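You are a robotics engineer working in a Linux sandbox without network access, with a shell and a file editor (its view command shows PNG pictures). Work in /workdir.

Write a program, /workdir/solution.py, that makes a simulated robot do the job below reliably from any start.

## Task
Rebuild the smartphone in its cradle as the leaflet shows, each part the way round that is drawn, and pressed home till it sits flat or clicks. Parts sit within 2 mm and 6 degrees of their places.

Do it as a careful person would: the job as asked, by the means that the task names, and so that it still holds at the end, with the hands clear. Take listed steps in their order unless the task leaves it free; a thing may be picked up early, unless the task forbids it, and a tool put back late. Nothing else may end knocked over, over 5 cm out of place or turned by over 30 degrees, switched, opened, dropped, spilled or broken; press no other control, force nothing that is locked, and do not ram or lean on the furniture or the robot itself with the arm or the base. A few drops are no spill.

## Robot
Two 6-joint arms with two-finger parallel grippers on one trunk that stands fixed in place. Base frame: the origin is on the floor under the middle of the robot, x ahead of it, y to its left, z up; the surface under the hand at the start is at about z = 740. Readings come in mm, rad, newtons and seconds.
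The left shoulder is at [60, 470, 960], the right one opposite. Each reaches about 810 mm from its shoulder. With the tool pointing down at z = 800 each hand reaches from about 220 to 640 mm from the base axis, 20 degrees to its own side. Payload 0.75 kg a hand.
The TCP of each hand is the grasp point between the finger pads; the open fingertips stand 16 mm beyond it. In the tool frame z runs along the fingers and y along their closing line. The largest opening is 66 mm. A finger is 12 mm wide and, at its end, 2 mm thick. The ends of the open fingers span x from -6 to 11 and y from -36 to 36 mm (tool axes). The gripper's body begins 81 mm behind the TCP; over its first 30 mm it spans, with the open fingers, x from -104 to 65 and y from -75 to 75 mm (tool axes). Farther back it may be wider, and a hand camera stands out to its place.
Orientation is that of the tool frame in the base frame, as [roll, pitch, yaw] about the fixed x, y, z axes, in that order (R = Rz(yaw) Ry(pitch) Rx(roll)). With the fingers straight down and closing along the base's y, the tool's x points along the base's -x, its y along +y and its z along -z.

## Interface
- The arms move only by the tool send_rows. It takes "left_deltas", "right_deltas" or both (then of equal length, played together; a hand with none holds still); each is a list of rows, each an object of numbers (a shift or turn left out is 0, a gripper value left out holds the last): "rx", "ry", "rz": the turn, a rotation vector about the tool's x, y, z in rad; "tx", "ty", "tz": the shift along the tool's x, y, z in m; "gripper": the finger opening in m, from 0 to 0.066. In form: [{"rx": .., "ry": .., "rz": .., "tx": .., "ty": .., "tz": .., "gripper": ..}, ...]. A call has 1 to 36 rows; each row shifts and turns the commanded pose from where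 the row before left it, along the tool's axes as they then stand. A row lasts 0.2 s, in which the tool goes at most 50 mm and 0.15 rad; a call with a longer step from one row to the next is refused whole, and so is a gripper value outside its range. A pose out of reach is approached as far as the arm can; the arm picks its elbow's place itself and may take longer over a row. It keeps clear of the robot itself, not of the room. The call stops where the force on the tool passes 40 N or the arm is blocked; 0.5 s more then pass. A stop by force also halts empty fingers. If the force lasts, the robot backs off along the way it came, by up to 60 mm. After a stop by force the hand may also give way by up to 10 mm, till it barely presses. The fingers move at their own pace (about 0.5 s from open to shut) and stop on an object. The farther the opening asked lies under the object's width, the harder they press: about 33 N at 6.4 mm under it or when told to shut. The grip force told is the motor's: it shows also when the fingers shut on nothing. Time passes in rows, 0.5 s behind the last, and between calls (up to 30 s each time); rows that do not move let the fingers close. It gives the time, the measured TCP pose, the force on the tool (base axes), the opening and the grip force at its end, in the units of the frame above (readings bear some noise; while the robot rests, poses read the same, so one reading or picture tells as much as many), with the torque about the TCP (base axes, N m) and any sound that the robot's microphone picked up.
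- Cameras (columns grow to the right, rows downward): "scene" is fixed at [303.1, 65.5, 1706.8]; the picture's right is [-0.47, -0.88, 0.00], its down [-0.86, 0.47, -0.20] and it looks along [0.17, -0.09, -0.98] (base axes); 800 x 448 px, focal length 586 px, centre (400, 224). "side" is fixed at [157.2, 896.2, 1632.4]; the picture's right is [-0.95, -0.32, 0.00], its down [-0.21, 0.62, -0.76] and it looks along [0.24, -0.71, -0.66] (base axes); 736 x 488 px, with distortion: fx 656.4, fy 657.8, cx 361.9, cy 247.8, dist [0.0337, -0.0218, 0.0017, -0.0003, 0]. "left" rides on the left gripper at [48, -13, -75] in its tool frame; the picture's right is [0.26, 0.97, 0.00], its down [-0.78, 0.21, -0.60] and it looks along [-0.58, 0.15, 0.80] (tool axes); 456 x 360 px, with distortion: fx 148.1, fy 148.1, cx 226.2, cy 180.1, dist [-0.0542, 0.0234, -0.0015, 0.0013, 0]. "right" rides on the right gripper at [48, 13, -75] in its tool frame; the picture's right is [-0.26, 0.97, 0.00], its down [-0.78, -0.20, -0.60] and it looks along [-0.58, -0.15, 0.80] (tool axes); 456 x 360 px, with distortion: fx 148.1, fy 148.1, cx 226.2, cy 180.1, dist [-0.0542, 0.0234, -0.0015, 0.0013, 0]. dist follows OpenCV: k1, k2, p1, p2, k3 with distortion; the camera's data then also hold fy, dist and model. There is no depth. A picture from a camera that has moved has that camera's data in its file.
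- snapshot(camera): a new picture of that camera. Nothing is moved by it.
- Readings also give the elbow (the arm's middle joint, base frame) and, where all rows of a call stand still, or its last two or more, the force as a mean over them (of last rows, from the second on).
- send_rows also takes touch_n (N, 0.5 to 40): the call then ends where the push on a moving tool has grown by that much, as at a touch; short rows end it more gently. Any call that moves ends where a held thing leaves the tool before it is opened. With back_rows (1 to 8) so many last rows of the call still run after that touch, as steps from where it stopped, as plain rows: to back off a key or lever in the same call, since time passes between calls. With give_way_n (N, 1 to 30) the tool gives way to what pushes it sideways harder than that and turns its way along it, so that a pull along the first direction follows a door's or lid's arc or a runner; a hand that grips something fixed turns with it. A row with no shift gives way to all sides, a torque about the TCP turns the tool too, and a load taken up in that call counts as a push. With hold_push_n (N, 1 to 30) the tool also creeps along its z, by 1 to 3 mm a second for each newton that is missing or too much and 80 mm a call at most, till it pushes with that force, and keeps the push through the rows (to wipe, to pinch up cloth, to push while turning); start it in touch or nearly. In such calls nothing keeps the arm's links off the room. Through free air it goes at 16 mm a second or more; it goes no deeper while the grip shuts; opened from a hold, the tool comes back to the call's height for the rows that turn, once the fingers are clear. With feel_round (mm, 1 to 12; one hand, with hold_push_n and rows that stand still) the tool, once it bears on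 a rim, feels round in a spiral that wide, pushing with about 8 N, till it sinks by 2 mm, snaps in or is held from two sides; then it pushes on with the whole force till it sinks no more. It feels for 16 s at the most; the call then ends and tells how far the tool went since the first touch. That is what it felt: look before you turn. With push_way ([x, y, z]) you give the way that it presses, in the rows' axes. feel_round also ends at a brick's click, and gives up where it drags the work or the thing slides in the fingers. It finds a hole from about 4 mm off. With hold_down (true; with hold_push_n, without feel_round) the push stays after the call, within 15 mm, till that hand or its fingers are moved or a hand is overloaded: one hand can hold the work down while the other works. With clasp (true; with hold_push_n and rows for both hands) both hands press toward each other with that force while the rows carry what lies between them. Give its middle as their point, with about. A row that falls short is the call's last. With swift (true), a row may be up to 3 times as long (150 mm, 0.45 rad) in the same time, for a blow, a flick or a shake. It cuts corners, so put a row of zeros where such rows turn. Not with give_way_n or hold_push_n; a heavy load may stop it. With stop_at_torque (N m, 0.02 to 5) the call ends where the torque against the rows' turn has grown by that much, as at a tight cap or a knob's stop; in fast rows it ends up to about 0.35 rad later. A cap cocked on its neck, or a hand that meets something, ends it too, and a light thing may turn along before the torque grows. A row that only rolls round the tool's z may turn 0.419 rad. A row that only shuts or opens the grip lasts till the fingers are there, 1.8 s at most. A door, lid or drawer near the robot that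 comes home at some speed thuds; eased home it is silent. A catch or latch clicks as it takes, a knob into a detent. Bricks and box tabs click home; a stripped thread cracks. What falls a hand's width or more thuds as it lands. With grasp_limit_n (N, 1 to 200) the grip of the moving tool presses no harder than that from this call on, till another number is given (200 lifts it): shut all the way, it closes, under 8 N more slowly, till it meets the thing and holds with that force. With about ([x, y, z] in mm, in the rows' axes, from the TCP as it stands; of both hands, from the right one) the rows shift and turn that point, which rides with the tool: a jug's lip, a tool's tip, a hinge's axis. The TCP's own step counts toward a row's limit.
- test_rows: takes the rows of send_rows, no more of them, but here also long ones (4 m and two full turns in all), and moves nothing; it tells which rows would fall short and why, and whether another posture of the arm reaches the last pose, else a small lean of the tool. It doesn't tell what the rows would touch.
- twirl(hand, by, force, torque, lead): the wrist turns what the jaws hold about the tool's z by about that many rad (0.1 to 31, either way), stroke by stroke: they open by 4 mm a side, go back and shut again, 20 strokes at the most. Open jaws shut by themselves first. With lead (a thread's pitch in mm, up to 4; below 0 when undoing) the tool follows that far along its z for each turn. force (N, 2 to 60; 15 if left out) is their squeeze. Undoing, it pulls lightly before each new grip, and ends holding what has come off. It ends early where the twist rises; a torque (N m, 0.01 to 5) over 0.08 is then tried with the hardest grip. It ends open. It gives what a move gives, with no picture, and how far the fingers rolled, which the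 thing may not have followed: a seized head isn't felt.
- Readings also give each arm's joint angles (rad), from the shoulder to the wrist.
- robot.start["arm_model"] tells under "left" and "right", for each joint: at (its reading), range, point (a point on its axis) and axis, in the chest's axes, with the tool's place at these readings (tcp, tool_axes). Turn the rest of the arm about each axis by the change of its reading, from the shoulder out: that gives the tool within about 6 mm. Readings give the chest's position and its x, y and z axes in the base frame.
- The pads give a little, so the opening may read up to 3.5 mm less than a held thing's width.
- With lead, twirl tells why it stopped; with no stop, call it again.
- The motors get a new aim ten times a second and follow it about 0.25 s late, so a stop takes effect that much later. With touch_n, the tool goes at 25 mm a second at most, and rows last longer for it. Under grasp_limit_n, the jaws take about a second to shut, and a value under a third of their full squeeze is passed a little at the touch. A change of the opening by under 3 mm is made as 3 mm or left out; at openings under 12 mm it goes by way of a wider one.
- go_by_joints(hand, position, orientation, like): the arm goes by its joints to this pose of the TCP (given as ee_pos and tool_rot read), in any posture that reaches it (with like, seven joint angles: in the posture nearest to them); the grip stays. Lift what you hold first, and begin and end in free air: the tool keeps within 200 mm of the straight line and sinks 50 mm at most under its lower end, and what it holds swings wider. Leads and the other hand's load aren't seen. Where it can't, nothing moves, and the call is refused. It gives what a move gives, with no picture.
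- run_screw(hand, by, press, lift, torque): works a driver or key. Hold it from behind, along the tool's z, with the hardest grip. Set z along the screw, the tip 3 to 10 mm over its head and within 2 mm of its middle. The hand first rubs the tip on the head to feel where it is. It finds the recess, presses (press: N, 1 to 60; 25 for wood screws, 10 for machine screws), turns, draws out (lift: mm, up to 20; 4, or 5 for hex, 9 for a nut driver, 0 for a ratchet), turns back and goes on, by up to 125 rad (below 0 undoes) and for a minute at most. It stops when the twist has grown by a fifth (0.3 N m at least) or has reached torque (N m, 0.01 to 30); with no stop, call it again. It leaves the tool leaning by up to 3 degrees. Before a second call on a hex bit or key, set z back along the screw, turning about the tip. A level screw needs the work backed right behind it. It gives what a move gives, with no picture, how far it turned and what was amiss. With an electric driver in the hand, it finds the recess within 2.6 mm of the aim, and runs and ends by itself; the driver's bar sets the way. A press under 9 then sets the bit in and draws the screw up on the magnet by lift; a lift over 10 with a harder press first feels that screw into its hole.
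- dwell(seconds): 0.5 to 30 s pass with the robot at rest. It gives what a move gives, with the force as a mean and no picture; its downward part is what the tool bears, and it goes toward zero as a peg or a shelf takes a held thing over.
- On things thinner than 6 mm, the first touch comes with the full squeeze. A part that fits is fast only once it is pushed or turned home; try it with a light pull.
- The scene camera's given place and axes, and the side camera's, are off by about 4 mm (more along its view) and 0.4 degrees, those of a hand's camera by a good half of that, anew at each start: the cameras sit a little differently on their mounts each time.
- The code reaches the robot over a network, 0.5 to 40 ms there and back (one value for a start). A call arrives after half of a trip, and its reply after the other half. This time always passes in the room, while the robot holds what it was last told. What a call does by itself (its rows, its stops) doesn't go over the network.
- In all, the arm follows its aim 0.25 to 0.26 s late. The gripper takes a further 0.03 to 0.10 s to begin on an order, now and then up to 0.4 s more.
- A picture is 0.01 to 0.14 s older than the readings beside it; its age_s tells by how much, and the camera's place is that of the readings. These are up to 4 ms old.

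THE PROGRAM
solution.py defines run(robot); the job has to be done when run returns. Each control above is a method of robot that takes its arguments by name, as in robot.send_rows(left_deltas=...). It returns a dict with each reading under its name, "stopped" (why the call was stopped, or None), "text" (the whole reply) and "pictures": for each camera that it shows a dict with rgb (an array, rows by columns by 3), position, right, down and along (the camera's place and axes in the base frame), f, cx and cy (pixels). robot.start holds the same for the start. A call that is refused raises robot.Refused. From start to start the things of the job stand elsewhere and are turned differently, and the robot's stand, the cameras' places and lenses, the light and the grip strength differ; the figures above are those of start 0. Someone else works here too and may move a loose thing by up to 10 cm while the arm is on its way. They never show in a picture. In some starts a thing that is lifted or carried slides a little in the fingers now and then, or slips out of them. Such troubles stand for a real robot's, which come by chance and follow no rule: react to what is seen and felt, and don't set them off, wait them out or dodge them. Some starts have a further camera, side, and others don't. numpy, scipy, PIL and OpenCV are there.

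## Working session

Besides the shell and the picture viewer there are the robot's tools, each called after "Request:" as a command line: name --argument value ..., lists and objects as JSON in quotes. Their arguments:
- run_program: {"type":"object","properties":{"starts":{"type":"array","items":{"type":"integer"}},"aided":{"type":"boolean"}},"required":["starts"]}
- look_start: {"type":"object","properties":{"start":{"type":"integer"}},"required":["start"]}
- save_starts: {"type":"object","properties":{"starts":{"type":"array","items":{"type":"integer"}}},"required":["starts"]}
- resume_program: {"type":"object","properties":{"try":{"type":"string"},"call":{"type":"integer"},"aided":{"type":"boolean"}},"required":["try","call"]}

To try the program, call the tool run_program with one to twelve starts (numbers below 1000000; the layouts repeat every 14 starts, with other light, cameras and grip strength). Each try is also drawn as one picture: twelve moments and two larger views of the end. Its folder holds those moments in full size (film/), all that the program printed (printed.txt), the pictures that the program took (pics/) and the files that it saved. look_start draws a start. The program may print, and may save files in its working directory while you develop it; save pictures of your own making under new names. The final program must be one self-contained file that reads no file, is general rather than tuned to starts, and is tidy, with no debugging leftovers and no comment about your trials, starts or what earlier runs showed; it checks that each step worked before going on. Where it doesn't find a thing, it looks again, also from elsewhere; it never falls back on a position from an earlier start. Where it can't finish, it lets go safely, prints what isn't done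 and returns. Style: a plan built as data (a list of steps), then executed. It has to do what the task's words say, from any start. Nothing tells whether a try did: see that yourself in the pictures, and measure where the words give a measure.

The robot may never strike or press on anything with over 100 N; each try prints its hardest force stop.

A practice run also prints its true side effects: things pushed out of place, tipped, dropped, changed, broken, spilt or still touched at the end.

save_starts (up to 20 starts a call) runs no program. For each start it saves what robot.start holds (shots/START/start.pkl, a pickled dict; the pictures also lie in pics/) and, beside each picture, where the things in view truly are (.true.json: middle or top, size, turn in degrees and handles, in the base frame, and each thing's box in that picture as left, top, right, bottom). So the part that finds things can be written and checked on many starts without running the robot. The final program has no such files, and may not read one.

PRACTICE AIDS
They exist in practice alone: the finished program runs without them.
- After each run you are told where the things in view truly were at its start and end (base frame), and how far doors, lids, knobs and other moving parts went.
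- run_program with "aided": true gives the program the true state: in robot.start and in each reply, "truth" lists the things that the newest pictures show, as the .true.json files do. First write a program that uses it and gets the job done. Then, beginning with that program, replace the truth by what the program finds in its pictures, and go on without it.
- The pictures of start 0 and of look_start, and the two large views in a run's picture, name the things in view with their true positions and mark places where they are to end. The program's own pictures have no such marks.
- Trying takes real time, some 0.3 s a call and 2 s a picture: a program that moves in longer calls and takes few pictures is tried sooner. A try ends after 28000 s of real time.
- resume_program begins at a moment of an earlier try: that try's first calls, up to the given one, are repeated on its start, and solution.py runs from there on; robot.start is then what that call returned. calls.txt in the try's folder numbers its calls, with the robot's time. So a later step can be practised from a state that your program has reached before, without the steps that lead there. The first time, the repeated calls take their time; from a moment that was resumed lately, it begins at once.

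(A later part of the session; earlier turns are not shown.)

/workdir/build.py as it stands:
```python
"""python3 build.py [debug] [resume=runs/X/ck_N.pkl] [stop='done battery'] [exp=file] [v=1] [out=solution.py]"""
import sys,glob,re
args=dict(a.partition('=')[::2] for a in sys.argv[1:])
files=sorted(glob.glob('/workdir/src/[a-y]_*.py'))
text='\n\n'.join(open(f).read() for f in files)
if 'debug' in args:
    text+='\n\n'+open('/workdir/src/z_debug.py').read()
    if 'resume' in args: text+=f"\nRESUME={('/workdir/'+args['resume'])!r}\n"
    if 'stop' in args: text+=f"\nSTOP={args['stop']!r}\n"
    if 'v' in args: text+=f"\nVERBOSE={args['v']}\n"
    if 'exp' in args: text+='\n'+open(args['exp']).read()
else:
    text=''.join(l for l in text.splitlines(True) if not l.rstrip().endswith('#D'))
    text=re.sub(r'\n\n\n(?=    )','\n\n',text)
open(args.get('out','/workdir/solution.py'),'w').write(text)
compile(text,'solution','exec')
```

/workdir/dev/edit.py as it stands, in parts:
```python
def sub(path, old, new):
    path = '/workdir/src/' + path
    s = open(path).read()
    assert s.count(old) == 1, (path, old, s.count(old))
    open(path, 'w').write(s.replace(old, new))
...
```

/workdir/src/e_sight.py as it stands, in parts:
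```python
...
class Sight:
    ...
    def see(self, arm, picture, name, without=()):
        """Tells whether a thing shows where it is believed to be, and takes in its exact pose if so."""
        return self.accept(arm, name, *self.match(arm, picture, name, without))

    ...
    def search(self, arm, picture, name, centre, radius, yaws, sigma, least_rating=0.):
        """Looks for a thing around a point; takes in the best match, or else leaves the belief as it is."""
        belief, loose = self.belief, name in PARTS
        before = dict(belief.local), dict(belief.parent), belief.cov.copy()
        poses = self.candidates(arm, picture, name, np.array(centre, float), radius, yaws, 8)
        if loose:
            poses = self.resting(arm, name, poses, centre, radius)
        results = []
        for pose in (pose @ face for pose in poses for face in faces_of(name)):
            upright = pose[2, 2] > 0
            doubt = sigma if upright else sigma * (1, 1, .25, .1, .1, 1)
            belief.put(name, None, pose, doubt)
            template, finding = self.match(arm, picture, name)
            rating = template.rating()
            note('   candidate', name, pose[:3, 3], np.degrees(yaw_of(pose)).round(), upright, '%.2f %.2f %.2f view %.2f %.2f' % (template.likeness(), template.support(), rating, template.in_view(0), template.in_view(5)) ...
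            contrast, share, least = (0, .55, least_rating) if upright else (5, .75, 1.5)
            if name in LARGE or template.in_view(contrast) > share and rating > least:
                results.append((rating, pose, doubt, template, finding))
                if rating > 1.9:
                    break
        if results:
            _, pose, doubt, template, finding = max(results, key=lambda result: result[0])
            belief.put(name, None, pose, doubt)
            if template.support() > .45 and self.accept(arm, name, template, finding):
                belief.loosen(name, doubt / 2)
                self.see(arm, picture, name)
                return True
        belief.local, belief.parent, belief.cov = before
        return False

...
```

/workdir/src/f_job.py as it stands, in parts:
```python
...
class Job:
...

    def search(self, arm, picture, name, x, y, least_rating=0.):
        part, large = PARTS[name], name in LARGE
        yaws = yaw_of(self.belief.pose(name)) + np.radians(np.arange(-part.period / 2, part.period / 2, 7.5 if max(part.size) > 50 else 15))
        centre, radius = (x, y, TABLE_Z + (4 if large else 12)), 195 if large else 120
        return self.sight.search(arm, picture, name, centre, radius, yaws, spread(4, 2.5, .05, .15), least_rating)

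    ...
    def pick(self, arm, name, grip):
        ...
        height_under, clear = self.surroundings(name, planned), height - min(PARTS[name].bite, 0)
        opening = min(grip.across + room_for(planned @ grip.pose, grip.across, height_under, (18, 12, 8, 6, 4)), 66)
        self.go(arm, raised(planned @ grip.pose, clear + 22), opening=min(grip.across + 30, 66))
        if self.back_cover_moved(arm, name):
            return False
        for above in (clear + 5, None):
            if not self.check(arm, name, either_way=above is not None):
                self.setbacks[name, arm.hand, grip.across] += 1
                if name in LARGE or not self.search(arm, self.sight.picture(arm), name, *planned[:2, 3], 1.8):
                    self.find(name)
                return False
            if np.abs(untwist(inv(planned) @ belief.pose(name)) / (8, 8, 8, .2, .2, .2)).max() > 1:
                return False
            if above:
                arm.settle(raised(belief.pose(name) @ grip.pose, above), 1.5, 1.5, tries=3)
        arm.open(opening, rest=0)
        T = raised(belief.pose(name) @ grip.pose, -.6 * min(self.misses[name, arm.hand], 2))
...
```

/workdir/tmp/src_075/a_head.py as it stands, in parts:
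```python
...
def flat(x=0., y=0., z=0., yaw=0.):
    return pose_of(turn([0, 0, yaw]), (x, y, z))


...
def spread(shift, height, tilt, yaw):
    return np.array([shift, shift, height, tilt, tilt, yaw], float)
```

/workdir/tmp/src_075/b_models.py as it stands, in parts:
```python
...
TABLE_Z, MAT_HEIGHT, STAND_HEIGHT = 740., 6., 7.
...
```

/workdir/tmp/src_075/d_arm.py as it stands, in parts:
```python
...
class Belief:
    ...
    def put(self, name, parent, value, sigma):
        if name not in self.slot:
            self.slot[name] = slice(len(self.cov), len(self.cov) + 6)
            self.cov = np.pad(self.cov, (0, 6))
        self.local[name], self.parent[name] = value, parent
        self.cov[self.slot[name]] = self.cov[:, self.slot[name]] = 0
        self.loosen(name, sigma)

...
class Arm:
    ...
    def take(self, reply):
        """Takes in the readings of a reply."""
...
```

```bash
cd /workdir && cat > tmp/ed.py <<'E'
from edit import *
sub('e_sight.py', """                self.see(arm, picture, name)
                return True
        belief.local""", """                if self.see(arm, picture, name):
                    return True
        belief.local""")
sub('f_job.py', "def search(self, arm, picture, name, x, y, least_rating=0.):", "def search(self, arm, picture, name, x, y, least_rating=0., radius=120):")
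sub('f_job.py', """        centre, radius = (x, y, TABLE_Z + (4 if large else 12)), 195 if large else 120
        return self.sight.search(arm, picture, name, centre, radius, yaws,""", """        centre = x, y, TABLE_Z + (4 if large else 12)
        return self.sight.search(arm, picture, name, centre, radius + 75 * large, yaws,""")
sub('f_job.py', "*planned[:2, 3], 1.8):", "*planned[:2, 3], 1.8, radius=20):")
E
PYTHONPATH=dev python3 tmp/ed.py
cat > tmp/x95.py <<'E'
_exp = experiment
def experiment(job):
    for a in job.arms:
        a.holding = 0.
        a.take(job.robot.start); a.aim = a.angles
    job.out = {'left'}
    job.belief.put('wide camera', None, flat(349, -34, TABLE_Z, -.04), spread(.5, .3, .003, .03))
    _exp(job)
E
python3 build.py debug resume=runs/075_start95/ck_105.pkl 'stop=done wide camera' v=0 exp=tmp/x95.py
```

```text
(no output)
```

Request:
resume_program --try "075_start95" --call 114 --aided true

```text
start 95: the program ran to its end; ended at 330 s after 66 calls; force stops 0; side effects: none; picture: runs/078_start95/film.png
truly, at the start (base frame, mm): screen frame middle [533.0, 211.0, 756.0], turned -79.0 degrees; earpiece middle [618.0, -237.0, 755.0], turned -80.0 degrees; loudspeaker middle [542.0, -124.0, 756.0], turned -80.0 degrees; vibration unit middle [564.0, -246.0, 756.0], turned -80.0 degrees; main board middle [398.0, 185.0, 755.0], turned -79.0 degrees; flat battery pack middle [381.0, 274.0, 756.0], turned -79.0 degrees; main camera middle [596.0, -115.0, 756.0], turned -80.0 degrees; wide camera middle [607.0, -176.0, 756.0], turned -80.0 degrees; charging socket block middle [553.0, -185.0, 756.0], turned -80.0 degrees; chip shield middle [493.0, -161.0, 754.0], turned -80.0 degrees; card reader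 middle [505.0, -230.0, 754.0], turned -80.0 degrees; board cover middle [435.0, -161.0, 754.0], turned -80.0 degrees; speaker cover middle [451.0, -250.0, 754.0], turned -80.0 degrees; back cover middle [471.0, 386.0, 748.0], turned 10.0 degrees; wide parts mat middle [473.0, 245.0, 746.0], turned -79.0 degrees; module mat middle [523.0, -191.0, 746.0], turned -80.0 degrees
truly, at the end (base frame, mm): screen frame middle [540.0, 45.0, 761.0], turned -90.0 degrees; earpiece middle [596.0, 27.0, 764.0], turned -90.0 degrees; loudspeaker middle [542.0, -124.0, 756.0], turned -80.0 degrees; vibration unit middle [564.0, -246.0, 756.0], turned -80.0 degrees; main board middle [398.0, 185.0, 755.0], turned -79.0 degrees; flat battery pack middle [381.0, 274.0, 756.0], turned -79.0 degrees; main camera middle [596.0, -115.0, 756.0], turned -80.0 degrees; wide camera middle [595.0, 48.0, 765.0], turned -91.0 degrees; charging socket block middle [553.0, -185.0, 756.0], turned -80.0 degrees; chip shield middle [493.0, -161.0, 754.0], turned -80.0 degrees; card reader middle [505.0, -230.0, 754.0], turned -80.0 degrees; board cover middle [435.0, -161.0, 754.0], turned -80.0 degrees; speaker cover middle [451.0, -250.0, 754.0], turned -80.0 degrees; back cover middle [471.0, 386.0, 748.0], turned 10.0 degrees; wide parts mat middle [473.0, 245.0, 746.0], turned -79.0 degrees; wide plug middle [354.0, -458.0, 744.0], turned -90.0 degrees
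   ends wide camera [0.5  0.18]
CK 120 dropped wide camera t=240 truth [499.0, -18.0, 743.0] yaw -92.0 tilt 0 [740.0, 746.0]
FOUND wide camera [502.09  -9.49 740.92  -0.98   0.6   -1.71]
  HOVER wide camera 4 lift 0.0 [ 0.52 -0.38  3.49] [-1. -3. -4.]
  INSPECT wide camera 3 [-0.05 -0.19  1.04 -4.06 21.52 -9.73] misfit [0.25 1.19]
  PRESSED wide camera 17 True
  INSPECT wide camera 3 [ -0.11  -0.21   0.21 -21.25  16.18 -18.56] misfit [0.32 0.44]
CK 171 done wide camera t=330 truth [595.0, 48.0, 765.0] yaw -91.0 tilt 0 [762.0, 768.0]
END calls 171 pictures 17 cpu 10
```

```bash
cd /workdir && grep -v "^   run\|rough\|picture" runs/078_start95/trace.txt | head -30 | cut -c1-190
```

```text
LEG wide camera left cost 6.1 heading -90 lean 36 tilt [8. 0.]
   see l cradle          like 0.00 sup 0.00 shift [0. 0. 0.] [0. 0. 0.] chi 0.0 blur 0.69
   see l module mat      like 0.86 sup 0.70 shift [-3.29 -1.98 -2.32] [ 5.  8. -8.] chi 2.2 blur 0.69
   ends wide camera [0.5  0.18]
   see l wide camera     like 0.14 sup 0.20 shift [-0.55 -2.59 -0.01] [-0. -0.  2.] chi 1.6 blur 0.77
   see l wide camera     like 0.12 sup 0.18 shift [-0.71 -3.03  0.  ] [14. -1. 22.] chi 0.9 blur 0.77
   OFFSET wide camera [-248.54  -88.81  -22.35   -1.04   -0.05  -50.92]
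   candidate wide camera [345.51 -40.66 740.01] -2.0 True 0.94 0.80 2.31 view 1.00 1.00
   see l wide camera     like 0.94 sup 0.80 shift [0.38 0.7  1.11] [ 1. -2.  9.] chi 0.5 blur 0.77
   see l wide camera     like 0.95 sup 0.79 shift [0.05 0.06 0.34] [ 4. -4.  4.] chi 0.2 blur 0.74
LEG wide camera left cost 7.1 heading -90 lean 36 tilt [8. 0.]
   see l cradle          like 0.00 sup 0.00 shift [0. 0. 0.] [0. 0. 0.] chi 0.0 blur 0.71
   see l module mat      like 0.89 sup 0.66 shift [ 0.08  0.07 -0.12] [ 1. -1.  1.] chi 0.7 blur 0.71
   ends wide camera [0.59 2.32]
   see l wide camera     like 0.95 sup 0.79 shift [0.17 0.15 0.63] [ 3. -7.  7.] chi 0.7 blur 0.76
   OFFSET wide camera [-251.41  -94.56  -20.24    5.92  -12.88  -31.72]
   see l cradle          like 0.00 sup 0.00 shift [0. 0. 0.] [0. 0. 0.] chi 0.0 blur 0.75
   see l module mat      like 0.85 sup 0.63 shift [-0.19 -0.37 -0.91] [ 4.  1. -0.] chi 1.8 blur 0.75
   see l wide camera     like 0.95 sup 0.78 shift [-0.02  0.17  0.07] [ 2. -2.  3.] chi 0.8 blur 0.84
   OFFSET wide camera [-251.4   -94.45  -20.14    7.81  -14.44  -28.51]
   at [0.3  0.66 0.21] opening 30
   shut [-1.07  0.99 -0.21] width 11.2 of 12
CK 119 held wide camera t=237 truth [344.0, -44.0, 767.0] yaw -92.0 tilt 1 [764.0, 770.0]
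NEWS 240.1 ['stopped in row 9 (left hand): the held thing left the tool; the commanded pose is now the measured one']
CK 120 dropped wide camera t=240 truth [499.0, -18.0, 743.0] yaw -92.0 tilt 0 [740.0, 746.0]
   see l cradle          like 0.96 sup 0.85 shift [ 0.16 -0.44  0.11] [-6.  1. -1.] chi 1.3 blur 0.83
   see l screen frame    like 0.96 sup 0.83 shift [-0.02 -0.    0.07] [ 0. -0. -0.] chi 0.4 blur 0.79
   candidate wide camera [502.13 -10.47 740.01] 1.0 True 0.83 0.62 1.71 view 1.00 1.00
   candidate wide camera [502.13 -10.47 746.01] 1.0 False 0.29 0.41 0.69 view 1.00 1.00
   candidate wide camera [562.87  19.23 746.07] -29.0 True 0.64 0.07 0.49 view 0.68 0.63
```

```bash
cd /workdir && cp -r src tmp/src_078 && python3 build.py && grep -c "" solution.py && grep -n "note(\|checkpoint\|#D\|pickle\|open(" solution.py | head -20; python3 -m pyflakes solution.py 2>&1 | head
```

```text
1606
746:    def open(self, to, rest=1):
1304:        arm.open(opening, rest=0)
1310:            arm.open(grip.across - (4.5 if height < 3 else 6), rest=3)
1315:            arm.open(opening)
1331:        arm.open(arm.opening + room)
1568:                arm.open(arm.opening + 10)
python3.13: No module named pyflakes
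```

Request:
run_program --starts '[100,101,102,103,104,105,106,107,108,109,110,111]' --aided false

```text
start 100: the program ran to its end; ended at 1306 s after 814 calls; force stops 0; side effects: none; picture: runs/079_start100/film.png
truly, at the start (base frame, mm): screen frame middle [552.0, 103.0, 756.0], turned -78.0 degrees; earpiece middle [548.0, -359.0, 755.0], turned -104.0 degrees; loudspeaker middle [526.0, -225.0, 756.0], turned -104.0 degrees; vibration unit middle [495.0, -345.0, 756.0], turned -104.0 degrees; main board middle [418.0, 75.0, 755.0], turned -78.0 degrees; flat battery pack middle [400.0, 163.0, 756.0], turned -78.0 degrees; main camera middle [579.0, -239.0, 756.0], turned -104.0 degrees; wide camera middle [564.0, -299.0, 756.0], turned -104.0 degrees; charging socket block middle [510.0, -285.0, 756.0], turned -104.0 degrees; chip shield middle [466.0, -238.0, 754.0], turned -104.0 degrees; card reader middle [448.0, -306.0, 754.0], turned -104.0 degrees; board cover middle [413.0, -214.0, 754.0], turned -104.0 degrees; speaker cover middle [391.0, -301.0, 754.0], turned -104.0 degrees; back cover middle [525.0, 219.0, 750.0], turned -93.0 degrees; wide parts mat middle [492.0, 136.0, 746.0], turned -78.0 degrees; module mat middle [481.0, -278.0, 746.0], turned -104.0 degrees
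truly, at the end (base frame, mm): screen frame middle [540.0, -55.0, 761.0], turned -90.0 degrees; earpiece middle [596.0, -72.0, 764.0], turned -90.0 degrees; loudspeaker middle [489.0, -39.0, 765.0], turned -90.0 degrees; vibration unit middle [489.0, -76.0, 765.0], turned -90.0 degrees; main board middle [572.0, -55.0, 764.0], turned -90.0 degrees; flat battery pack middle [529.0, -55.0, 765.0], turned -90.0 degrees; main camera middle [594.0, -35.0, 766.0], turned -91.0 degrees; wide camera middle [595.0, -52.0, 765.0], turned -91.0 degrees; charging socket block middle [489.0, -60.0, 765.0], turned -91.0 degrees; chip shield middle [572.0, -43.0, 766.0], turned -92.0 degrees; card reader middle [572.0, -69.0, 766.0], turned 89.0 degrees; board cover middle [572.0, -55.0, 768.0], turned -91.0 degrees; speaker cover middle [489.0, -55.0, 768.0], turned -90.0 degrees; back cover middle [540.0, -55.0, 766.0], turned -90.0 degrees; power button middle [385.0, 470.0, 754.0], turned -90.0 degrees; module mat middle [481.0, -278.0, 746.0], turned -104.0 degrees

start 101: the program ran to its end; ended at 1323 s after 783 calls; force stops 0; side effects: none; picture: runs/079_start101/film.png
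truly, at the start (base frame, mm): screen frame middle [569.0, 210.0, 756.0], turned -80.0 degrees; earpiece middle [604.0, -277.0, 755.0], turned -97.0 degrees; loudspeaker middle [564.0, -147.0, 756.0], turned -97.0 degrees; vibration unit middle [549.0, -270.0, 756.0], turned -97.0 degrees; main board middle [435.0, 186.0, 755.0], turned -80.0 degrees; flat battery pack middle [419.0, 274.0, 756.0], turned -80.0 degrees; main camera middle [619.0, -154.0, 756.0], turned -97.0 degrees; wide camera middle [611.0, -215.0, 756.0], turned -97.0 degrees; charging socket block middle [557.0, -209.0, 756.0], turned -97.0 degrees; chip shield middle [506.0, -167.0, 754.0], turned -97.0 degrees; card reader middle [498.0, -237.0, 754.0], turned -97.0 degrees; board cover middle [451.0, -150.0, 754.0], turned -97.0 degrees; speaker cover middle [440.0, -240.0, 754.0], turned -97.0 degrees; back cover middle [595.0, 355.0, 748.0], turned 80.0 degrees; module mat middle [527.0, -205.0, 746.0], turned -97.0 degrees; wide parts mat middle [510.0, 245.0, 746.0], turned -80.0 degrees
truly, at the end (base frame, mm): screen frame middle [540.0, 45.0, 761.0], turned -90.0 degrees; earpiece middle [596.0, 27.0, 764.0], turned -88.0 degrees; loudspeaker middle [488.0, 60.0, 765.0], turned -90.0 degrees; vibration unit middle [488.0, 24.0, 765.0], turned -90.0 degrees; main board middle [572.0, 45.0, 764.0], turned -90.0 degrees; flat battery pack middle [528.0, 45.0, 765.0], turned -90.0 degrees; main camera middle [594.0, 65.0, 766.0], turned -90.0 degrees; wide camera middle [595.0, 48.0, 765.0], turned -93.0 degrees; charging socket block middle [488.0, 39.0, 765.0], turned -90.0 degrees; chip shield middle [572.0, 56.0, 766.0], turned -92.0 degrees; card reader middle [572.0, 31.0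, 766.0], turned -90.0 degrees; board cover middle [572.0, 45.0, 768.0], turned -90.0 degrees; speaker cover middle [488.0, 45.0, 768.0], turned -90.0 degrees; back cover middle [540.0, 45.0, 766.0], turned -90.0 degrees; wide plug middle [355.0, -458.0, 744.0], turned -90.0 degrees; wide parts mat middle [510.0, 245.0, 746.0], turned -80.0 degrees

start 102: the program ran to its end; ended at 1138 s after 704 calls; force stops 0; side effects: none; picture: runs/079_start102/film.png
truly, at the start (base frame, mm): screen frame middle [570.0, 149.0, 756.0], turned -84.0 degrees; earpiece middle [553.0, -305.0, 755.0], turned -104.0 degrees; loudspeaker middle [530.0, -171.0, 756.0], turned -104.0 degrees; vibration unit middle [500.0, -292.0, 756.0], turned -104.0 degrees; main board middle [434.0, 136.0, 755.0], turned -84.0 degrees; flat battery pack middle [425.0, 226.0, 756.0], turned -84.0 degrees; main camera middle [583.0, -185.0, 756.0], turned -104.0 degrees; wide camera middle [568.0, -245.0, 756.0], turned -104.0 degrees; charging socket block middle [515.0, -232.0, 756.0], turned -104.0 degrees; chip shield middle [470.0, -184.0, 754.0], turned -104.0 degrees; card reader middle [453.0, -252.0, 754.0], turned -104.0 degrees; board cover middle [417.0, -161.0, 754.0], turned -104.0 degrees; speaker cover middle [395.0, -248.0, 754.0], turned -104.0 degrees; back cover middle [534.0, 320.0, 748.0], turned 64.0 degrees; wide parts mat middle [514.0, 189.0, 746.0], turned -84.0 degrees; module mat middle [486.0, -224.0, 746.0], turned -104.0 degrees
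truly, at the end (base frame, mm): screen frame middle [540.0, -5.0, 761.0], turned -90.0 degrees; earpiece middle [595.0, -22.0, 765.0], turned -94.0 degrees; loudspeaker middle [488.0, 11.0, 765.0], turned -90.0 degrees; vibration unit middle [488.0, -26.0, 765.0], turned -90.0 degrees; main board middle [572.0, -5.0, 764.0], turned -90.0 degrees; flat battery pack middle [528.0, -5.0, 765.0], turned -90.0 degrees; main camera middle [594.0, 15.0, 766.0], turned -91.0 degrees; wide camera middle [595.0, -2.0, 765.0], turned -90.0 degrees; charging socket block middle [488.0, -10.0, 765.0], turned -90.0 degrees; chip shield middle [572.0, 7.0, 766.0], turned -91.0 degrees; card reader middle [572.0, -19.0, 766.0], turned -90.0 degrees; board cover middle [572.0, -5.0, 768.0], turned -91.0 degrees; speaker cover middle [488.0, -5.0, 768.0], turned -91.0 degrees; back cover middle [540.0, -5.0, 766.0], turned -90.0 degrees; wide plug middle [355.0, -508.0, 744.0], turned -90.0 degrees; module mat middle [486.0, -224.0, 746.0], turned -104.0 degrees

start 103: the program ran to its end; ended at 1374 s after 819 calls; force stops 0; side effects: none; picture: runs/079_start103/film.png
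truly, at the start (base frame, mm): screen frame middle [545.0, 153.0, 756.0], turned -80.0 degrees; earpiece middle [625.0, -315.0, 755.0], turned -86.0 degrees; loudspeaker middle [562.0, -195.0, 756.0], turned -86.0 degrees; vibration unit middle [570.0, -318.0, 756.0], turned -86.0 degrees; main board middle [410.0, 129.0, 755.0], turned -80.0 degrees; flat battery pack middle [394.0, 217.0, 756.0], turned -80.0 degrees; main camera middle [616.0, -191.0, 756.0], turned -86.0 degrees; wide camera middle [621.0, -253.0, 756.0], turned -86.0 degrees; charging socket block middle [566.0, -257.0, 756.0], turned -86.0 degrees; chip shield middle [509.0, -226.0, 754.0], turned -86.0 degrees; card reader middle [514.0, -295.0, 754.0], turned -86.0 degrees; board cover middle [451.0, -220.0, 754.0], turned -86.0 degrees; speaker cover middle [457.0, -309.0, 754.0], turned -86.0 degrees; back cover middle [559.0, 280.0, 750.0], turned 121.0 degrees; wide parts mat middle [485.0, 188.0, 746.0], turned -80.0 degrees; module mat middle [536.0, -259.0, 746.0], turned -86.0 degrees
truly, at the end (base frame, mm): screen frame middle [540.0, -55.0, 761.0], turned -90.0 degrees; earpiece middle [596.0, -73.0, 764.0], turned -90.0 degrees; loudspeaker middle [488.0, -39.0, 765.0], turned -90.0 degrees; vibration unit middle [488.0, -76.0, 765.0], turned -90.0 degrees; main board middle [572.0, -55.0, 764.0], turned -90.0 degrees; flat battery pack middle [527.0, -55.0, 766.0], turned -90.0 degrees; main camera middle [594.0, -35.0, 766.0], turned -90.0 degrees; wide camera middle [595.0, -52.0, 765.0], turned -90.0 degrees; charging socket block middle [489.0, -60.0, 765.0], turned -91.0 degrees; chip shield middle [572.0, -43.0, 766.0], turned -90.0 degrees; card reader middle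 [572.0, -69.0, 766.0], turned -91.0 degrees; board cover middle [572.0, -55.0, 768.0], turned -90.0 degrees; speaker cover middle [489.0, -55.0, 768.0], turned -90.0 degrees; back cover middle [540.0, -55.0, 766.0], turned -90.0 degrees; top cap middle [444.0, 505.0, 751.0], turned -90.0 degrees; module mat middle [536.0, -259.0, 746.0], turned -86.0 degrees

start 104: the program ran to its end; ended at 1209 s after 720 calls; force stops 0; side effects: none; picture: runs/079_start104/film.png
truly, at the start (base frame, mm): screen frame middle [540.0, 188.0, 756.0], turned -101.0 degrees; earpiece middle [575.0, -265.0, 755.0], turned -100.0 degrees; loudspeaker middle [542.0, -134.0, 756.0], turned -100.0 degrees; vibration unit middle [521.0, -256.0, 756.0], turned -100.0 degrees; main board middle [405.0, 215.0, 755.0], turned -101.0 degrees; flat battery pack middle [423.0, 303.0, 756.0], turned -101.0 degrees; main camera middle [596.0, -143.0, 756.0], turned -100.0 degrees; wide camera middle [585.0, -204.0, 756.0], turned -100.0 degrees; charging socket block middle [531.0, -195.0, 756.0], turned -100.0 degrees; chip shield middle [483.0, -151.0, 754.0], turned -100.0 degrees; card reader middle [471.0, -220.0, 754.0], turned -100.0 degrees; board cover middle [428.0, -131.0, 754.0], turned -100.0 degrees; speaker cover middle [413.0, -220.0, 754.0], turned -100.0 degrees; back cover middle [523.0, 305.0, 750.0], turned -15.0 degrees; module mat middle [501.0, -190.0, 746.0], turned -100.0 degrees; wide plug middle [354.0, -458.0, 744.0], turned -90.0 degrees
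truly, at the end (base frame, mm): screen frame middle [540.0, 45.0, 761.0], turned -90.0 degrees; earpiece middle [596.0, 27.0, 764.0], turned -90.0 degrees; loudspeaker middle [488.0, 61.0, 765.0], turned -90.0 degrees; vibration unit middle [488.0, 23.0, 765.0], turned -90.0 degrees; main board middle [572.0, 45.0, 764.0], turned -90.0 degrees; flat battery pack middle [528.0, 45.0, 765.0], turned -90.0 degrees; main camera middle [594.0, 64.0, 766.0], turned -89.0 degrees; wide camera middle [595.0, 48.0, 765.0], turned -90.0 degrees; charging socket block middle [488.0, 39.0, 765.0], turned -90.0 degrees; chip shield middle [572.0, 56.0, 766.0], turned 87.0 degrees; card reader middle [572.0, 31.0, 766.0], turned -90.0 degrees; board cover middle [572.0, 45.0, 768.0], turned -90.0 degrees; speaker cover middle [488.0, 45.0, 768.0], turned -89.0 degrees; back cover middle [540.0, 45.0, 766.0], turned -90.0 degrees; wide plug middle [354.0, -458.0, 744.0], turned -90.0 degrees; wide parts mat middle [498.0, 242.0, 746.0], turned -101.0 degrees

start 105: the program ran to its end; ended at 1369 s after 838 calls; force stops 0; side effects: none; picture: runs/079_start105/film.png
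truly, at the start (base frame, mm): screen frame middle [565.0, 200.0, 756.0], turned -94.0 degrees; earpiece middle [579.0, -274.0, 755.0], turned -95.0 degrees; loudspeaker middle [535.0, -146.0, 756.0], turned -95.0 degrees; vibration unit middle [524.0, -270.0, 756.0], turned -95.0 degrees; main board middle [429.0, 211.0, 755.0], turned -94.0 degrees; flat battery pack middle [436.0, 301.0, 756.0], turned -94.0 degrees; main camera middle [590.0, -151.0, 756.0], turned -95.0 degrees; wide camera middle [584.0, -212.0, 756.0], turned -95.0 degrees; charging socket block middle [530.0, -208.0, 756.0], turned -95.0 degrees; chip shield middle [478.0, -168.0, 754.0], turned -95.0 degrees; card reader middle [472.0, -238.0, 754.0], turned -95.0 degrees; board cover middle [422.0, -153.0, 754.0], turned -95.0 degrees; speaker cover middle [414.0, -243.0, 754.0], turned -95.0 degrees; back cover middle [496.0, 121.0, 750.0], turned -102.0 degrees; wide parts mat middle [517.0, 249.0, 746.0], turned -94.0 degrees; module mat middle [500.0, -205.0, 746.0], turned -95.0 degrees
truly, at the end (base frame, mm): screen frame middle [540.0, 45.0, 761.0], turned -90.0 degrees; earpiece middle [596.0, 27.0, 764.0], turned -90.0 degrees; loudspeaker middle [488.0, 61.0, 765.0], turned -91.0 degrees; vibration unit middle [488.0, 24.0, 765.0], turned -90.0 degrees; main board middle [572.0, 45.0, 764.0], turned -90.0 degrees; flat battery pack middle [528.0, 45.0, 765.0], turned -90.0 degrees; main camera middle [594.0, 65.0, 766.0], turned -90.0 degrees; wide camera middle [595.0, 48.0, 765.0], turned -90.0 degrees; charging socket block middle [488.0, 39.0, 765.0], turned -89.0 degrees; chip shield middle [572.0, 56.0, 766.0], turned -91.0 degrees; card reader middle [572.0,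 31.0, 766.0], turned -90.0 degrees; board cover middle [572.0, 45.0, 768.0], turned -90.0 degrees; speaker cover middle [488.0, 45.0, 768.0], turned -89.0 degrees; back cover middle [540.0, 45.0, 766.0], turned -90.0 degrees; wide plug middle [355.0, -458.0, 744.0], turned -90.0 degrees; wide parts mat middle [517.0, 249.0, 746.0], turned -94.0 degrees

start 106: the program ran to its end; ended at 1214 s after 747 calls; force stops 0; side effects: none; picture: runs/079_start106/film.png
truly, at the start (base frame, mm): screen frame middle [553.0, 155.0, 756.0], turned -75.0 degrees; earpiece middle [607.0, -311.0, 755.0], turned -93.0 degrees; loudspeaker middle [559.0, -184.0, 756.0], turned -93.0 degrees; vibration unit middle [553.0, -308.0, 756.0], turned -93.0 degrees; main board middle [421.0, 120.0, 755.0], turned -75.0 degrees; flat battery pack middle [398.0, 207.0, 756.0], turned -75.0 degrees; main camera middle [614.0, -187.0, 756.0], turned -93.0 degrees; wide camera middle [611.0, -249.0, 756.0], turned -93.0 degrees; charging socket block middle [556.0, -246.0, 756.0], turned -93.0 degrees; chip shield middle [503.0, -208.0, 754.0], turned -93.0 degrees; card reader middle [499.0, -278.0, 754.0], turned -93.0 degrees; board cover middle [446.0, -195.0, 754.0], turned -93.0 degrees; speaker cover middle [442.0, -285.0, 754.0], turned -93.0 degrees; back cover middle [510.0, 272.0, 750.0], turned 53.0 degrees; module mat middle [526.0, -244.0, 746.0], turned -93.0 degrees; wide plug middle [354.0, -558.0, 744.0], turned -90.0 degrees
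truly, at the end (base frame, mm): screen frame middle [540.0, -55.0, 761.0], turned -90.0 degrees; earpiece middle [596.0, -72.0, 764.0], turned -89.0 degrees; loudspeaker middle [489.0, -39.0, 765.0], turned -90.0 degrees; vibration unit middle [488.0, -76.0, 765.0], turned -90.0 degrees; main board middle [572.0, -55.0, 764.0], turned -90.0 degrees; flat battery pack middle [529.0, -55.0, 765.0], turned -90.0 degrees; main camera middle [594.0, -35.0, 766.0], turned -90.0 degrees; wide camera middle [595.0, -52.0, 765.0], turned -91.0 degrees; charging socket block middle [489.0, -60.0, 765.0], turned -90.0 degrees; chip shield middle [572.0, -43.0, 766.0], turned -91.0 degrees; card reader middle [572.0, -69.0, 766.0], turned -90.0 degrees; board cover middle [572.0, -55.0, 768.0], turned -90.0 degrees; speaker cover middle [489.0, -55.0, 768.0], turned -90.0 degrees; back cover middle [540.0, -55.0, 766.0], turned -90.0 degrees; top cap middle [444.0, 505.0, 751.0], turned -90.0 degrees; module mat middle [526.0, -244.0, 746.0], turned -93.0 degrees

start 107: the program ran to its end; ended at 1139 s after 700 calls; force stops 0; side effects: none; picture: runs/079_start107/film.png
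truly, at the start (base frame, mm): screen frame middle [531.0, 227.0, 756.0], turned -88.0 degrees; earpiece middle [579.0, -154.0, 755.0], turned -87.0 degrees; loudspeaker middle [518.0, -33.0, 756.0], turned -87.0 degrees; vibration unit middle [524.0, -157.0, 756.0], turned -87.0 degrees; main board middle [394.0, 222.0, 755.0], turned -88.0 degrees; flat battery pack middle [391.0, 312.0, 756.0], turned -88.0 degrees; main camera middle [573.0, -30.0, 756.0], turned -87.0 degrees; wide camera middle [576.0, -92.0, 756.0], turned -87.0 degrees; charging socket block middle [521.0, -95.0, 756.0], turned -87.0 degrees; chip shield middle [464.0, -63.0, 754.0], turned -87.0 degrees; card reader middle [468.0, -133.0, 754.0], turned -87.0 degrees; board cover middle [407.0, -56.0, 754.0], turned -87.0 degrees; speaker cover middle [412.0, -146.0, 754.0], turned -87.0 degrees; back cover middle [514.0, 391.0, 749.0], turned -15.0 degrees; module mat middle [491.0, -96.0, 746.0], turned -87.0 degrees; wide parts mat middle [477.0, 270.0, 746.0], turned -88.0 degrees
truly, at the end (base frame, mm): screen frame middle [540.0, 95.0, 761.0], turned -90.0 degrees; earpiece middle [596.0, 77.0, 764.0], turned -90.0 degrees; loudspeaker middle [488.0, 110.0, 765.0], turned -90.0 degrees; vibration unit middle [489.0, 73.0, 765.0], turned -90.0 degrees; main board middle [572.0, 94.0, 764.0], turned -90.0 degrees; flat battery pack middle [529.0, 94.0, 765.0], turned -90.0 degrees; main camera middle [594.0, 114.0, 766.0], turned -91.0 degrees; wide camera middle [595.0, 98.0, 765.0], turned -90.0 degrees; charging socket block middle [489.0, 89.0, 765.0], turned -90.0 degrees; chip shield middle [572.0, 106.0, 766.0], turned -91.0 degrees; card reader middle [572.0, 80.0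, 766.0], turned -91.0 degrees; board cover middle [572.0, 95.0, 768.0], turned -90.0 degrees; speaker cover middle [489.0, 95.0, 768.0], turned -90.0 degrees; back cover middle [540.0, 95.0, 766.0], turned -90.0 degrees; wide plug middle [354.0, -408.0, 744.0], turned -90.0 degrees; wide parts mat middle [477.0, 270.0, 746.0], turned -88.0 degrees

start 108: the program ran to its end; ended at 1284 s after 746 calls; force stops 0; side effects: none; picture: runs/079_start108/film.png
truly, at the start (base frame, mm): screen frame middle [550.0, 207.0, 756.0], turned -69.0 degrees; earpiece middle [535.0, -189.0, 755.0], turned -98.0 degrees; loudspeaker middle [499.0, -58.0, 756.0], turned -98.0 degrees; vibration unit middle [481.0, -181.0, 756.0], turned -98.0 degrees; main board middle [421.0, 159.0, 755.0], turned -69.0 degrees; flat battery pack middle [390.0, 244.0, 756.0], turned -69.0 degrees; main camera middle [553.0, -66.0, 756.0], turned -98.0 degrees; wide camera middle [544.0, -128.0, 756.0], turned -98.0 degrees; charging socket block middle [490.0, -120.0, 756.0], turned -98.0 degrees; chip shield middle [440.0, -77.0, 754.0], turned -98.0 degrees; card reader middle [430.0, -146.0, 754.0], turned -98.0 degrees; board cover middle [385.0, -59.0, 754.0], turned -98.0 degrees; speaker cover middle [373.0, -148.0, 754.0], turned -98.0 degrees; back cover middle [519.0, 349.0, 750.0], turned -104.0 degrees; module mat middle [460.0, -115.0, 746.0], turned -98.0 degrees; wide parts mat middle [485.0, 231.0, 746.0], turned -69.0 degrees
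truly, at the end (base frame, mm): screen frame middle [540.0, 45.0, 761.0], turned -90.0 degrees; earpiece middle [596.0, 27.0, 764.0], turned -90.0 degrees; loudspeaker middle [488.0, 60.0, 765.0], turned -90.0 degrees; vibration unit middle [488.0, 23.0, 765.0], turned -90.0 degrees; main board middle [572.0, 45.0, 764.0], turned -90.0 degrees; flat battery pack middle [529.0, 45.0, 765.0], turned -90.0 degrees; main camera middle [594.0, 64.0, 766.0], turned -89.0 degrees; wide camera middle [595.0, 48.0, 765.0], turned -91.0 degrees; charging socket block middle [489.0, 39.0, 765.0], turned -90.0 degrees; chip shield middle [572.0, 56.0, 766.0], turned -92.0 degrees; board cover middle [572.0, 45.0, 768.0], turned -90.0 degrees; speaker cover middle [489.0, 45.0, 768.0], turned -89.0 degrees; back cover middle [540.0, 45.0, 766.0], turned -90.0 degrees; wide plug middle [354.0, -458.0, 744.0], turned -90.0 degrees; wide parts mat middle [485.0, 231.0, 746.0], turned -69.0 degrees; charging lead middle [266.0, -511.0, 742.0]

start 109: the program ran to its end; ended at 2028 s after 1257 calls; force stops 0; side effects: none; picture: runs/079_start109/film.png
truly, at the start (base frame, mm): screen frame middle [533.0, 211.0, 756.0], turned -79.0 degrees; earpiece middle [618.0, -237.0, 755.0], turned -80.0 degrees; loudspeaker middle [542.0, -124.0, 756.0], turned -80.0 degrees; vibration unit middle [564.0, -246.0, 756.0], turned -80.0 degrees; main board middle [398.0, 185.0, 755.0], turned -79.0 degrees; flat battery pack middle [381.0, 274.0, 756.0], turned -79.0 degrees; main camera middle [596.0, -115.0, 756.0], turned -80.0 degrees; wide camera middle [607.0, -176.0, 756.0], turned -80.0 degrees; charging socket block middle [553.0, -185.0, 756.0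], turned -80.0 degrees; chip shield middle [493.0, -161.0, 754.0], turned -80.0 degrees; card reader middle [505.0, -230.0, 754.0], turned -80.0 degrees; board cover middle [435.0, -161.0, 754.0], turned -80.0 degrees; speaker cover middle [451.0, -250.0, 754.0], turned -80.0 degrees; back cover middle [471.0, 386.0, 748.0], turned 10.0 degrees; module mat middle [523.0, -191.0, 746.0], turned -80.0 degrees; wide parts mat middle [473.0, 245.0, 746.0], turned -79.0 degrees
truly, at the end (base frame, mm): screen frame middle [540.0, 45.0, 761.0], turned -90.0 degrees; earpiece middle [595.0, 28.0, 764.0], turned -90.0 degrees; loudspeaker middle [488.0, 61.0, 765.0], turned -90.0 degrees; vibration unit middle [488.0, 24.0, 765.0], turned -91.0 degrees; main board middle [571.0, 45.0, 764.0], turned -90.0 degrees; flat battery pack middle [528.0, 46.0, 765.0], turned -90.0 degrees; main camera middle [594.0, 65.0, 766.0], turned -90.0 degrees; wide camera middle [595.0, 48.0, 765.0], turned -91.0 degrees; charging socket block middle [488.0, 40.0, 765.0], turned -90.0 degrees; chip shield middle [571.0, 57.0, 766.0], turned -92.0 degrees; card reader middle [571.0, 31.0, 766.0], turned -90.0 degrees; board cover middle [571.0, 45.0, 768.0], turned -90.0 degrees; speaker cover middle [488.0, 45.0, 768.0], turned -90.0 degrees; back cover middle [471.0, 386.0, 748.0], turned 10.0 degrees; wide plug middle [354.0, -458.0, 744.0], turned -90.0 degrees; wide parts mat middle [473.0, 245.0, 746.0], turned -79.0 degrees
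Stopped: the battery could not be fitted. Not fitted: battery, back cover

start 110: the program ran to its end; ended at 513 s after 297 calls; force stops 0; side effects: none; picture: runs/079_start110/film.png
truly, at the start (base frame, mm): screen frame middle [522.0, 227.0, 756.0], turned -100.0 degrees; earpiece middle [538.0, -220.0, 755.0], turned -104.0 degrees; loudspeaker middle [515.0, -86.0, 756.0], turned -104.0 degrees; vibration unit middle [484.0, -207.0, 756.0], turned -104.0 degrees; main board middle [387.0, 252.0, 755.0], turned -100.0 degrees; flat battery pack middle [403.0, 340.0, 756.0], turned -100.0 degrees; main camera middle [568.0, -100.0, 756.0], turned -104.0 degrees; wide camera middle [553.0, -160.0, 756.0], turned -104.0 degrees; charging socket block middle [499.0, -146.0, 756.0], turned -104.0 degrees; chip shield middle [455.0, -99.0, 754.0], turned -104.0 degrees; card reader middle [438.0, -167.0, 754.0], turned -104.0 degrees; board cover middle [402.0, -75.0, 754.0], turned -104.0 degrees; speaker cover middle [380.0, -162.0, 754.0], turned -104.0 degrees; back cover middle [548.0, 382.0, 749.0], turned -79.0 degrees; module mat middle [470.0, -139.0, 746.0], turned -104.0 degrees; wide parts mat middle [479.0, 281.0, 746.0], turned -100.0 degrees
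truly, at the end (base frame, mm): screen frame middle [540.0, 45.0, 761.0], turned -90.0 degrees; earpiece middle [595.0, 27.0, 764.0], turned -90.0 degrees; loudspeaker middle [515.0, -86.0, 756.0], turned -104.0 degrees; vibration unit middle [488.0, 21.0, 767.0], turned -100.0 degrees; main board middle [387.0, 252.0, 755.0], turned -100.0 degrees; flat battery pack middle [403.0, 340.0, 756.0], turned -100.0 degrees; main camera middle [594.0, 64.0, 766.0], turned -90.0 degrees; wide camera middle [595.0, 48.0, 765.0], turned -90.0 degrees; charging socket block middle [499.0, -146.0, 756.0], turned -104.0 degrees; chip shield middle [455.0, -99.0, 754.0], turned -104.0 degrees; card reader middle [438.0, -167.0, 754.0], turned -104.0 degrees; board cover middle [402.0, -75.0, 754.0], turned -104.0 degrees; speaker cover middle [380.0, -162.0, 754.0], turned -104.0 degrees; back cover middle [548.0, 382.0, 749.0], turned -79.0 degrees; wide plug middle [354.0, -458.0, 744.0], turned -90.0 degrees; wide parts mat middle [479.0, 281.0, 746.0], turned -100.0 degrees
Stopped: the vibration unit could not be fitted. Not fitted: vibration unit, loudspeaker, charging socket, main board, card reader, chip shield, battery, speaker cover, board cover, back cover

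start 111: the program ran to its end; ended at 1329 s after 807 calls; force stops 0; side effects: none; picture: runs/079_start111/film.png
truly, at the start (base frame, mm): screen frame middle [551.0, 244.0, 756.0], turned -99.0 degrees; earpiece middle [559.0, -238.0, 755.0], turned -93.0 degrees; loudspeaker middle [510.0, -112.0, 756.0], turned -93.0 degrees; vibration unit middle [504.0, -236.0, 756.0], turned -93.0 degrees; main board middle [416.0, 266.0, 755.0], turned -99.0 degrees; flat battery pack middle [430.0, 355.0, 756.0], turned -99.0 degrees; main camera middle [565.0, -114.0, 756.0], turned -93.0 degrees; wide camera middle [562.0, -176.0, 756.0], turned -93.0 degrees; charging socket block middle [507.0, -174.0, 756.0], turned -93.0 degrees; chip shield middle [454.0, -136.0, 754.0], turned -93.0 degrees; card reader middle [451.0, -206.0, 754.0], turned -93.0 degrees; board cover middle [397.0, -124.0, 754.0], turned -93.0 degrees; speaker cover middle [393.0, -213.0, 754.0], turned -93.0 degrees; back cover middle [603.0, 405.0, 748.0], turned 37.0 degrees; module mat middle [477.0, -172.0, 746.0], turned -93.0 degrees; wide parts mat middle [507.0, 297.0, 746.0], turned -99.0 degrees
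truly, at the end (base frame, mm): screen frame middle [540.0, 45.0, 761.0], turned -90.0 degrees; earpiece middle [596.0, 27.0, 764.0], turned -90.0 degrees; loudspeaker middle [489.0, 61.0, 765.0], turned -90.0 degrees; vibration unit middle [488.0, 23.0, 765.0], turned -90.0 degrees; main board middle [572.0, 45.0, 764.0], turned -90.0 degrees; flat battery pack middle [529.0, 45.0, 765.0], turned -90.0 degrees; main camera middle [594.0, 65.0, 766.0], turned -90.0 degrees; wide camera middle [595.0, 48.0, 765.0], turned -91.0 degrees; charging socket block middle [489.0, 39.0, 765.0], turned -90.0 degrees; chip shield middle [572.0, 56.0, 766.0], turned -92.0 degrees; card reader middle [572.0, 31.0, 766.0], turned -90.0 degrees; board cover middle [572.0, 45.0, 768.0], turned -90.0 degrees; speaker cover middle [489.0, 45.0, 768.0], turned -90.0 degrees; back cover middle [540.0, 45.0, 766.0], turned -90.0 degrees; wide plug middle [354.0, -458.0, 744.0], turned -90.0 degrees; wide parts mat middle [507.0, 297.0, 746.0], turned -99.0 degrees
```

```bash
cd /workdir; ls runs/079_start110 runs/079_start109; ls runs/079_start110/pics | tail -30; tail -5 runs/079_start110/calls.txt; cat runs/079_start110/printed.txt; ls runs/079_start109/pics | wc -l; cat runs/079_start110/pics/$(ls runs/079_start110/pics | grep json | tail -1); sed -n 1,35p src/b_models.py
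```

```text
runs/079_start109:
calls.txt
film
film.png
pics
printed.txt
solution.py

runs/079_start110:
calls.txt
film
film.png
pics
printed.txt
solution.py
303_right.json
303_right.png
308_left.json
308_left.png
310_left.json
310_left.png
312_left.json
312_left.png
315_left.json
315_left.png
317_left.json
317_left.png
319_left.json
319_left.png
321_left.json
321_left.png
324_right.json
324_right.png
328_left.json
328_left.png
330_left.json
330_left.png
332_left.json
332_left.png
334_left.json
334_left.png
337_right.json
337_right.png
341_left.json
341_left.png
293 501.1 s snapshot
294 505.5 s send_rows
295 509.0 s send_rows
296 509.1 s snapshot
297 513.0 s send_rows
Stopped: the vibration unit could not be fitted. Not fitted: vibration unit, loudspeaker, charging socket, main board, card reader, chip shield, battery, speaker cover, board cover, back cover
602
{"position": [533.1, 128.2, 904.1], "right": [0.1912, -0.9721, 0.1361], "down": [-0.9779, -0.1766, 0.1123], "along": [-0.0851, -0.1547, -0.9843], "f": 148.1, "cx": 226.2, "cy": 180.1, "fy": 148.1, "dist": [-0.0542, 0.0234, -0.0015, 0.0013, 0], "model": "radial", "age_s": 0.017}# ------------------------------------------------------------------------------------------------ things

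TABLE_Z, MAT_HEIGHT, STAND_HEIGHT = 740., 6., 7.
PLAY = .37
SIGNS = list(product((-1, 1), repeat=2))

# size: length, width, height.  host, seat: what takes the part, and where.  mat, stand: where it is laid out.
# bite: height of the fingertips over its underside.  period: the turn in degrees after which it looks the same.
# hover: the height over its seat at which it is let go, or None if it has to be drawn in between its brackets.
Part = namedtuple('Part', 'size host seat mat stand bite period hover clicks')
FRAME, BOARD, BACK = 'screen frame', 'main board', 'back cover'
PARTS = {
    FRAME: Part((136, 60, 4.4), 'cradle', (0, 0, 11.85), 'wide mat', (52, -45), .6, 360, .3, False),
    'earpiece': Part((10, 18, 4.5), FRAME, (55.8, -17.5, 4.4), 'module mat', (85, -62), 1.5, 180, None, False),
    'wide camera': Part((12, 12, 6), FRAME, (54.8, 3, 4.4), 'module mat', (85, 0), 3, 90, 3., True),
    'main camera': Part((14, 14, 7), FRAME, (53.8, 19.5, 4.4), 'module mat', (85, 62), 3.8, 90, 3., True),
    'vibration unit': Part((16, 11, 5), FRAME, (-51.6, -21.2, 4.4), 'module mat', (30, -62), 1.7, 180, None, False),
    'loudspeaker': Part((18, 22, 5), FRAME, (-51.6, 15.6, 4.4), 'module mat', (30, 62), 2., 180, None, False),
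    'charging socket': Part((18, 14, 5), FRAME, (-51.6, -5.55, 4.4), 'module mat', (30, 0), 2.3, 360, 3., True),
    BOARD: Part((24, 53, 2), FRAME, (31.6, 0, 4.4), 'wide mat', (-85, -45), .4, 360, None, False),
    'card reader': Part((14, 17, 2.9), BOARD, (0, -14.2, 2), 'module mat', (-25, -35), .3, 180, 3., True),
    'chip shield': Part((18, 24, 2.9), BOARD, (0, 11.5, 2), 'module mat', (-25, 35), .3, 180, 3., True),
    'battery': Part((56, 53, 4.5), FRAME, (-11.5, 0, 4.4), 'wide mat', (-85, 45), 1.8, 360, None, False),
    'speaker cover': Part((18, 55, 1.5), FRAME, (-51.6, 0, 9.7), 'module mat', (-82, -45), -1.3, 180, 2.4, True),
    'board cover': Part((24, 55, 1.5), FRAME, (31.6, 0, 9.7), 'module mat', (-82, 45), -1.3, 180, 3.4, True),
    BACK: Part((136, 60, 9), FRAME, (0, 0, 4.4), None, None, 4., 360, 2.6, True),
}
MATS = {'module mat': (230, 190), 'wide mat': (260, 190)}
LARGE = {'cradle', *MATS, FRAME, BACK}

UNKNOWN, SHADOWY = '?', 'nest'
PAINTS = dict(
    table=(106, 134, 147), mat=(185, 182, 165), finger=(34, 33, 31), plate=(62, 64, 66),
    nest=(180, 178, 160), screw=(190, 190, 185), ochre=(170, 134, 35),
    yellow=(205, 165, 52), black=(30, 30, 30), metal=(142, 144, 140), pocket=(114, 116, 114), brass=(188, 153, 65),
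```

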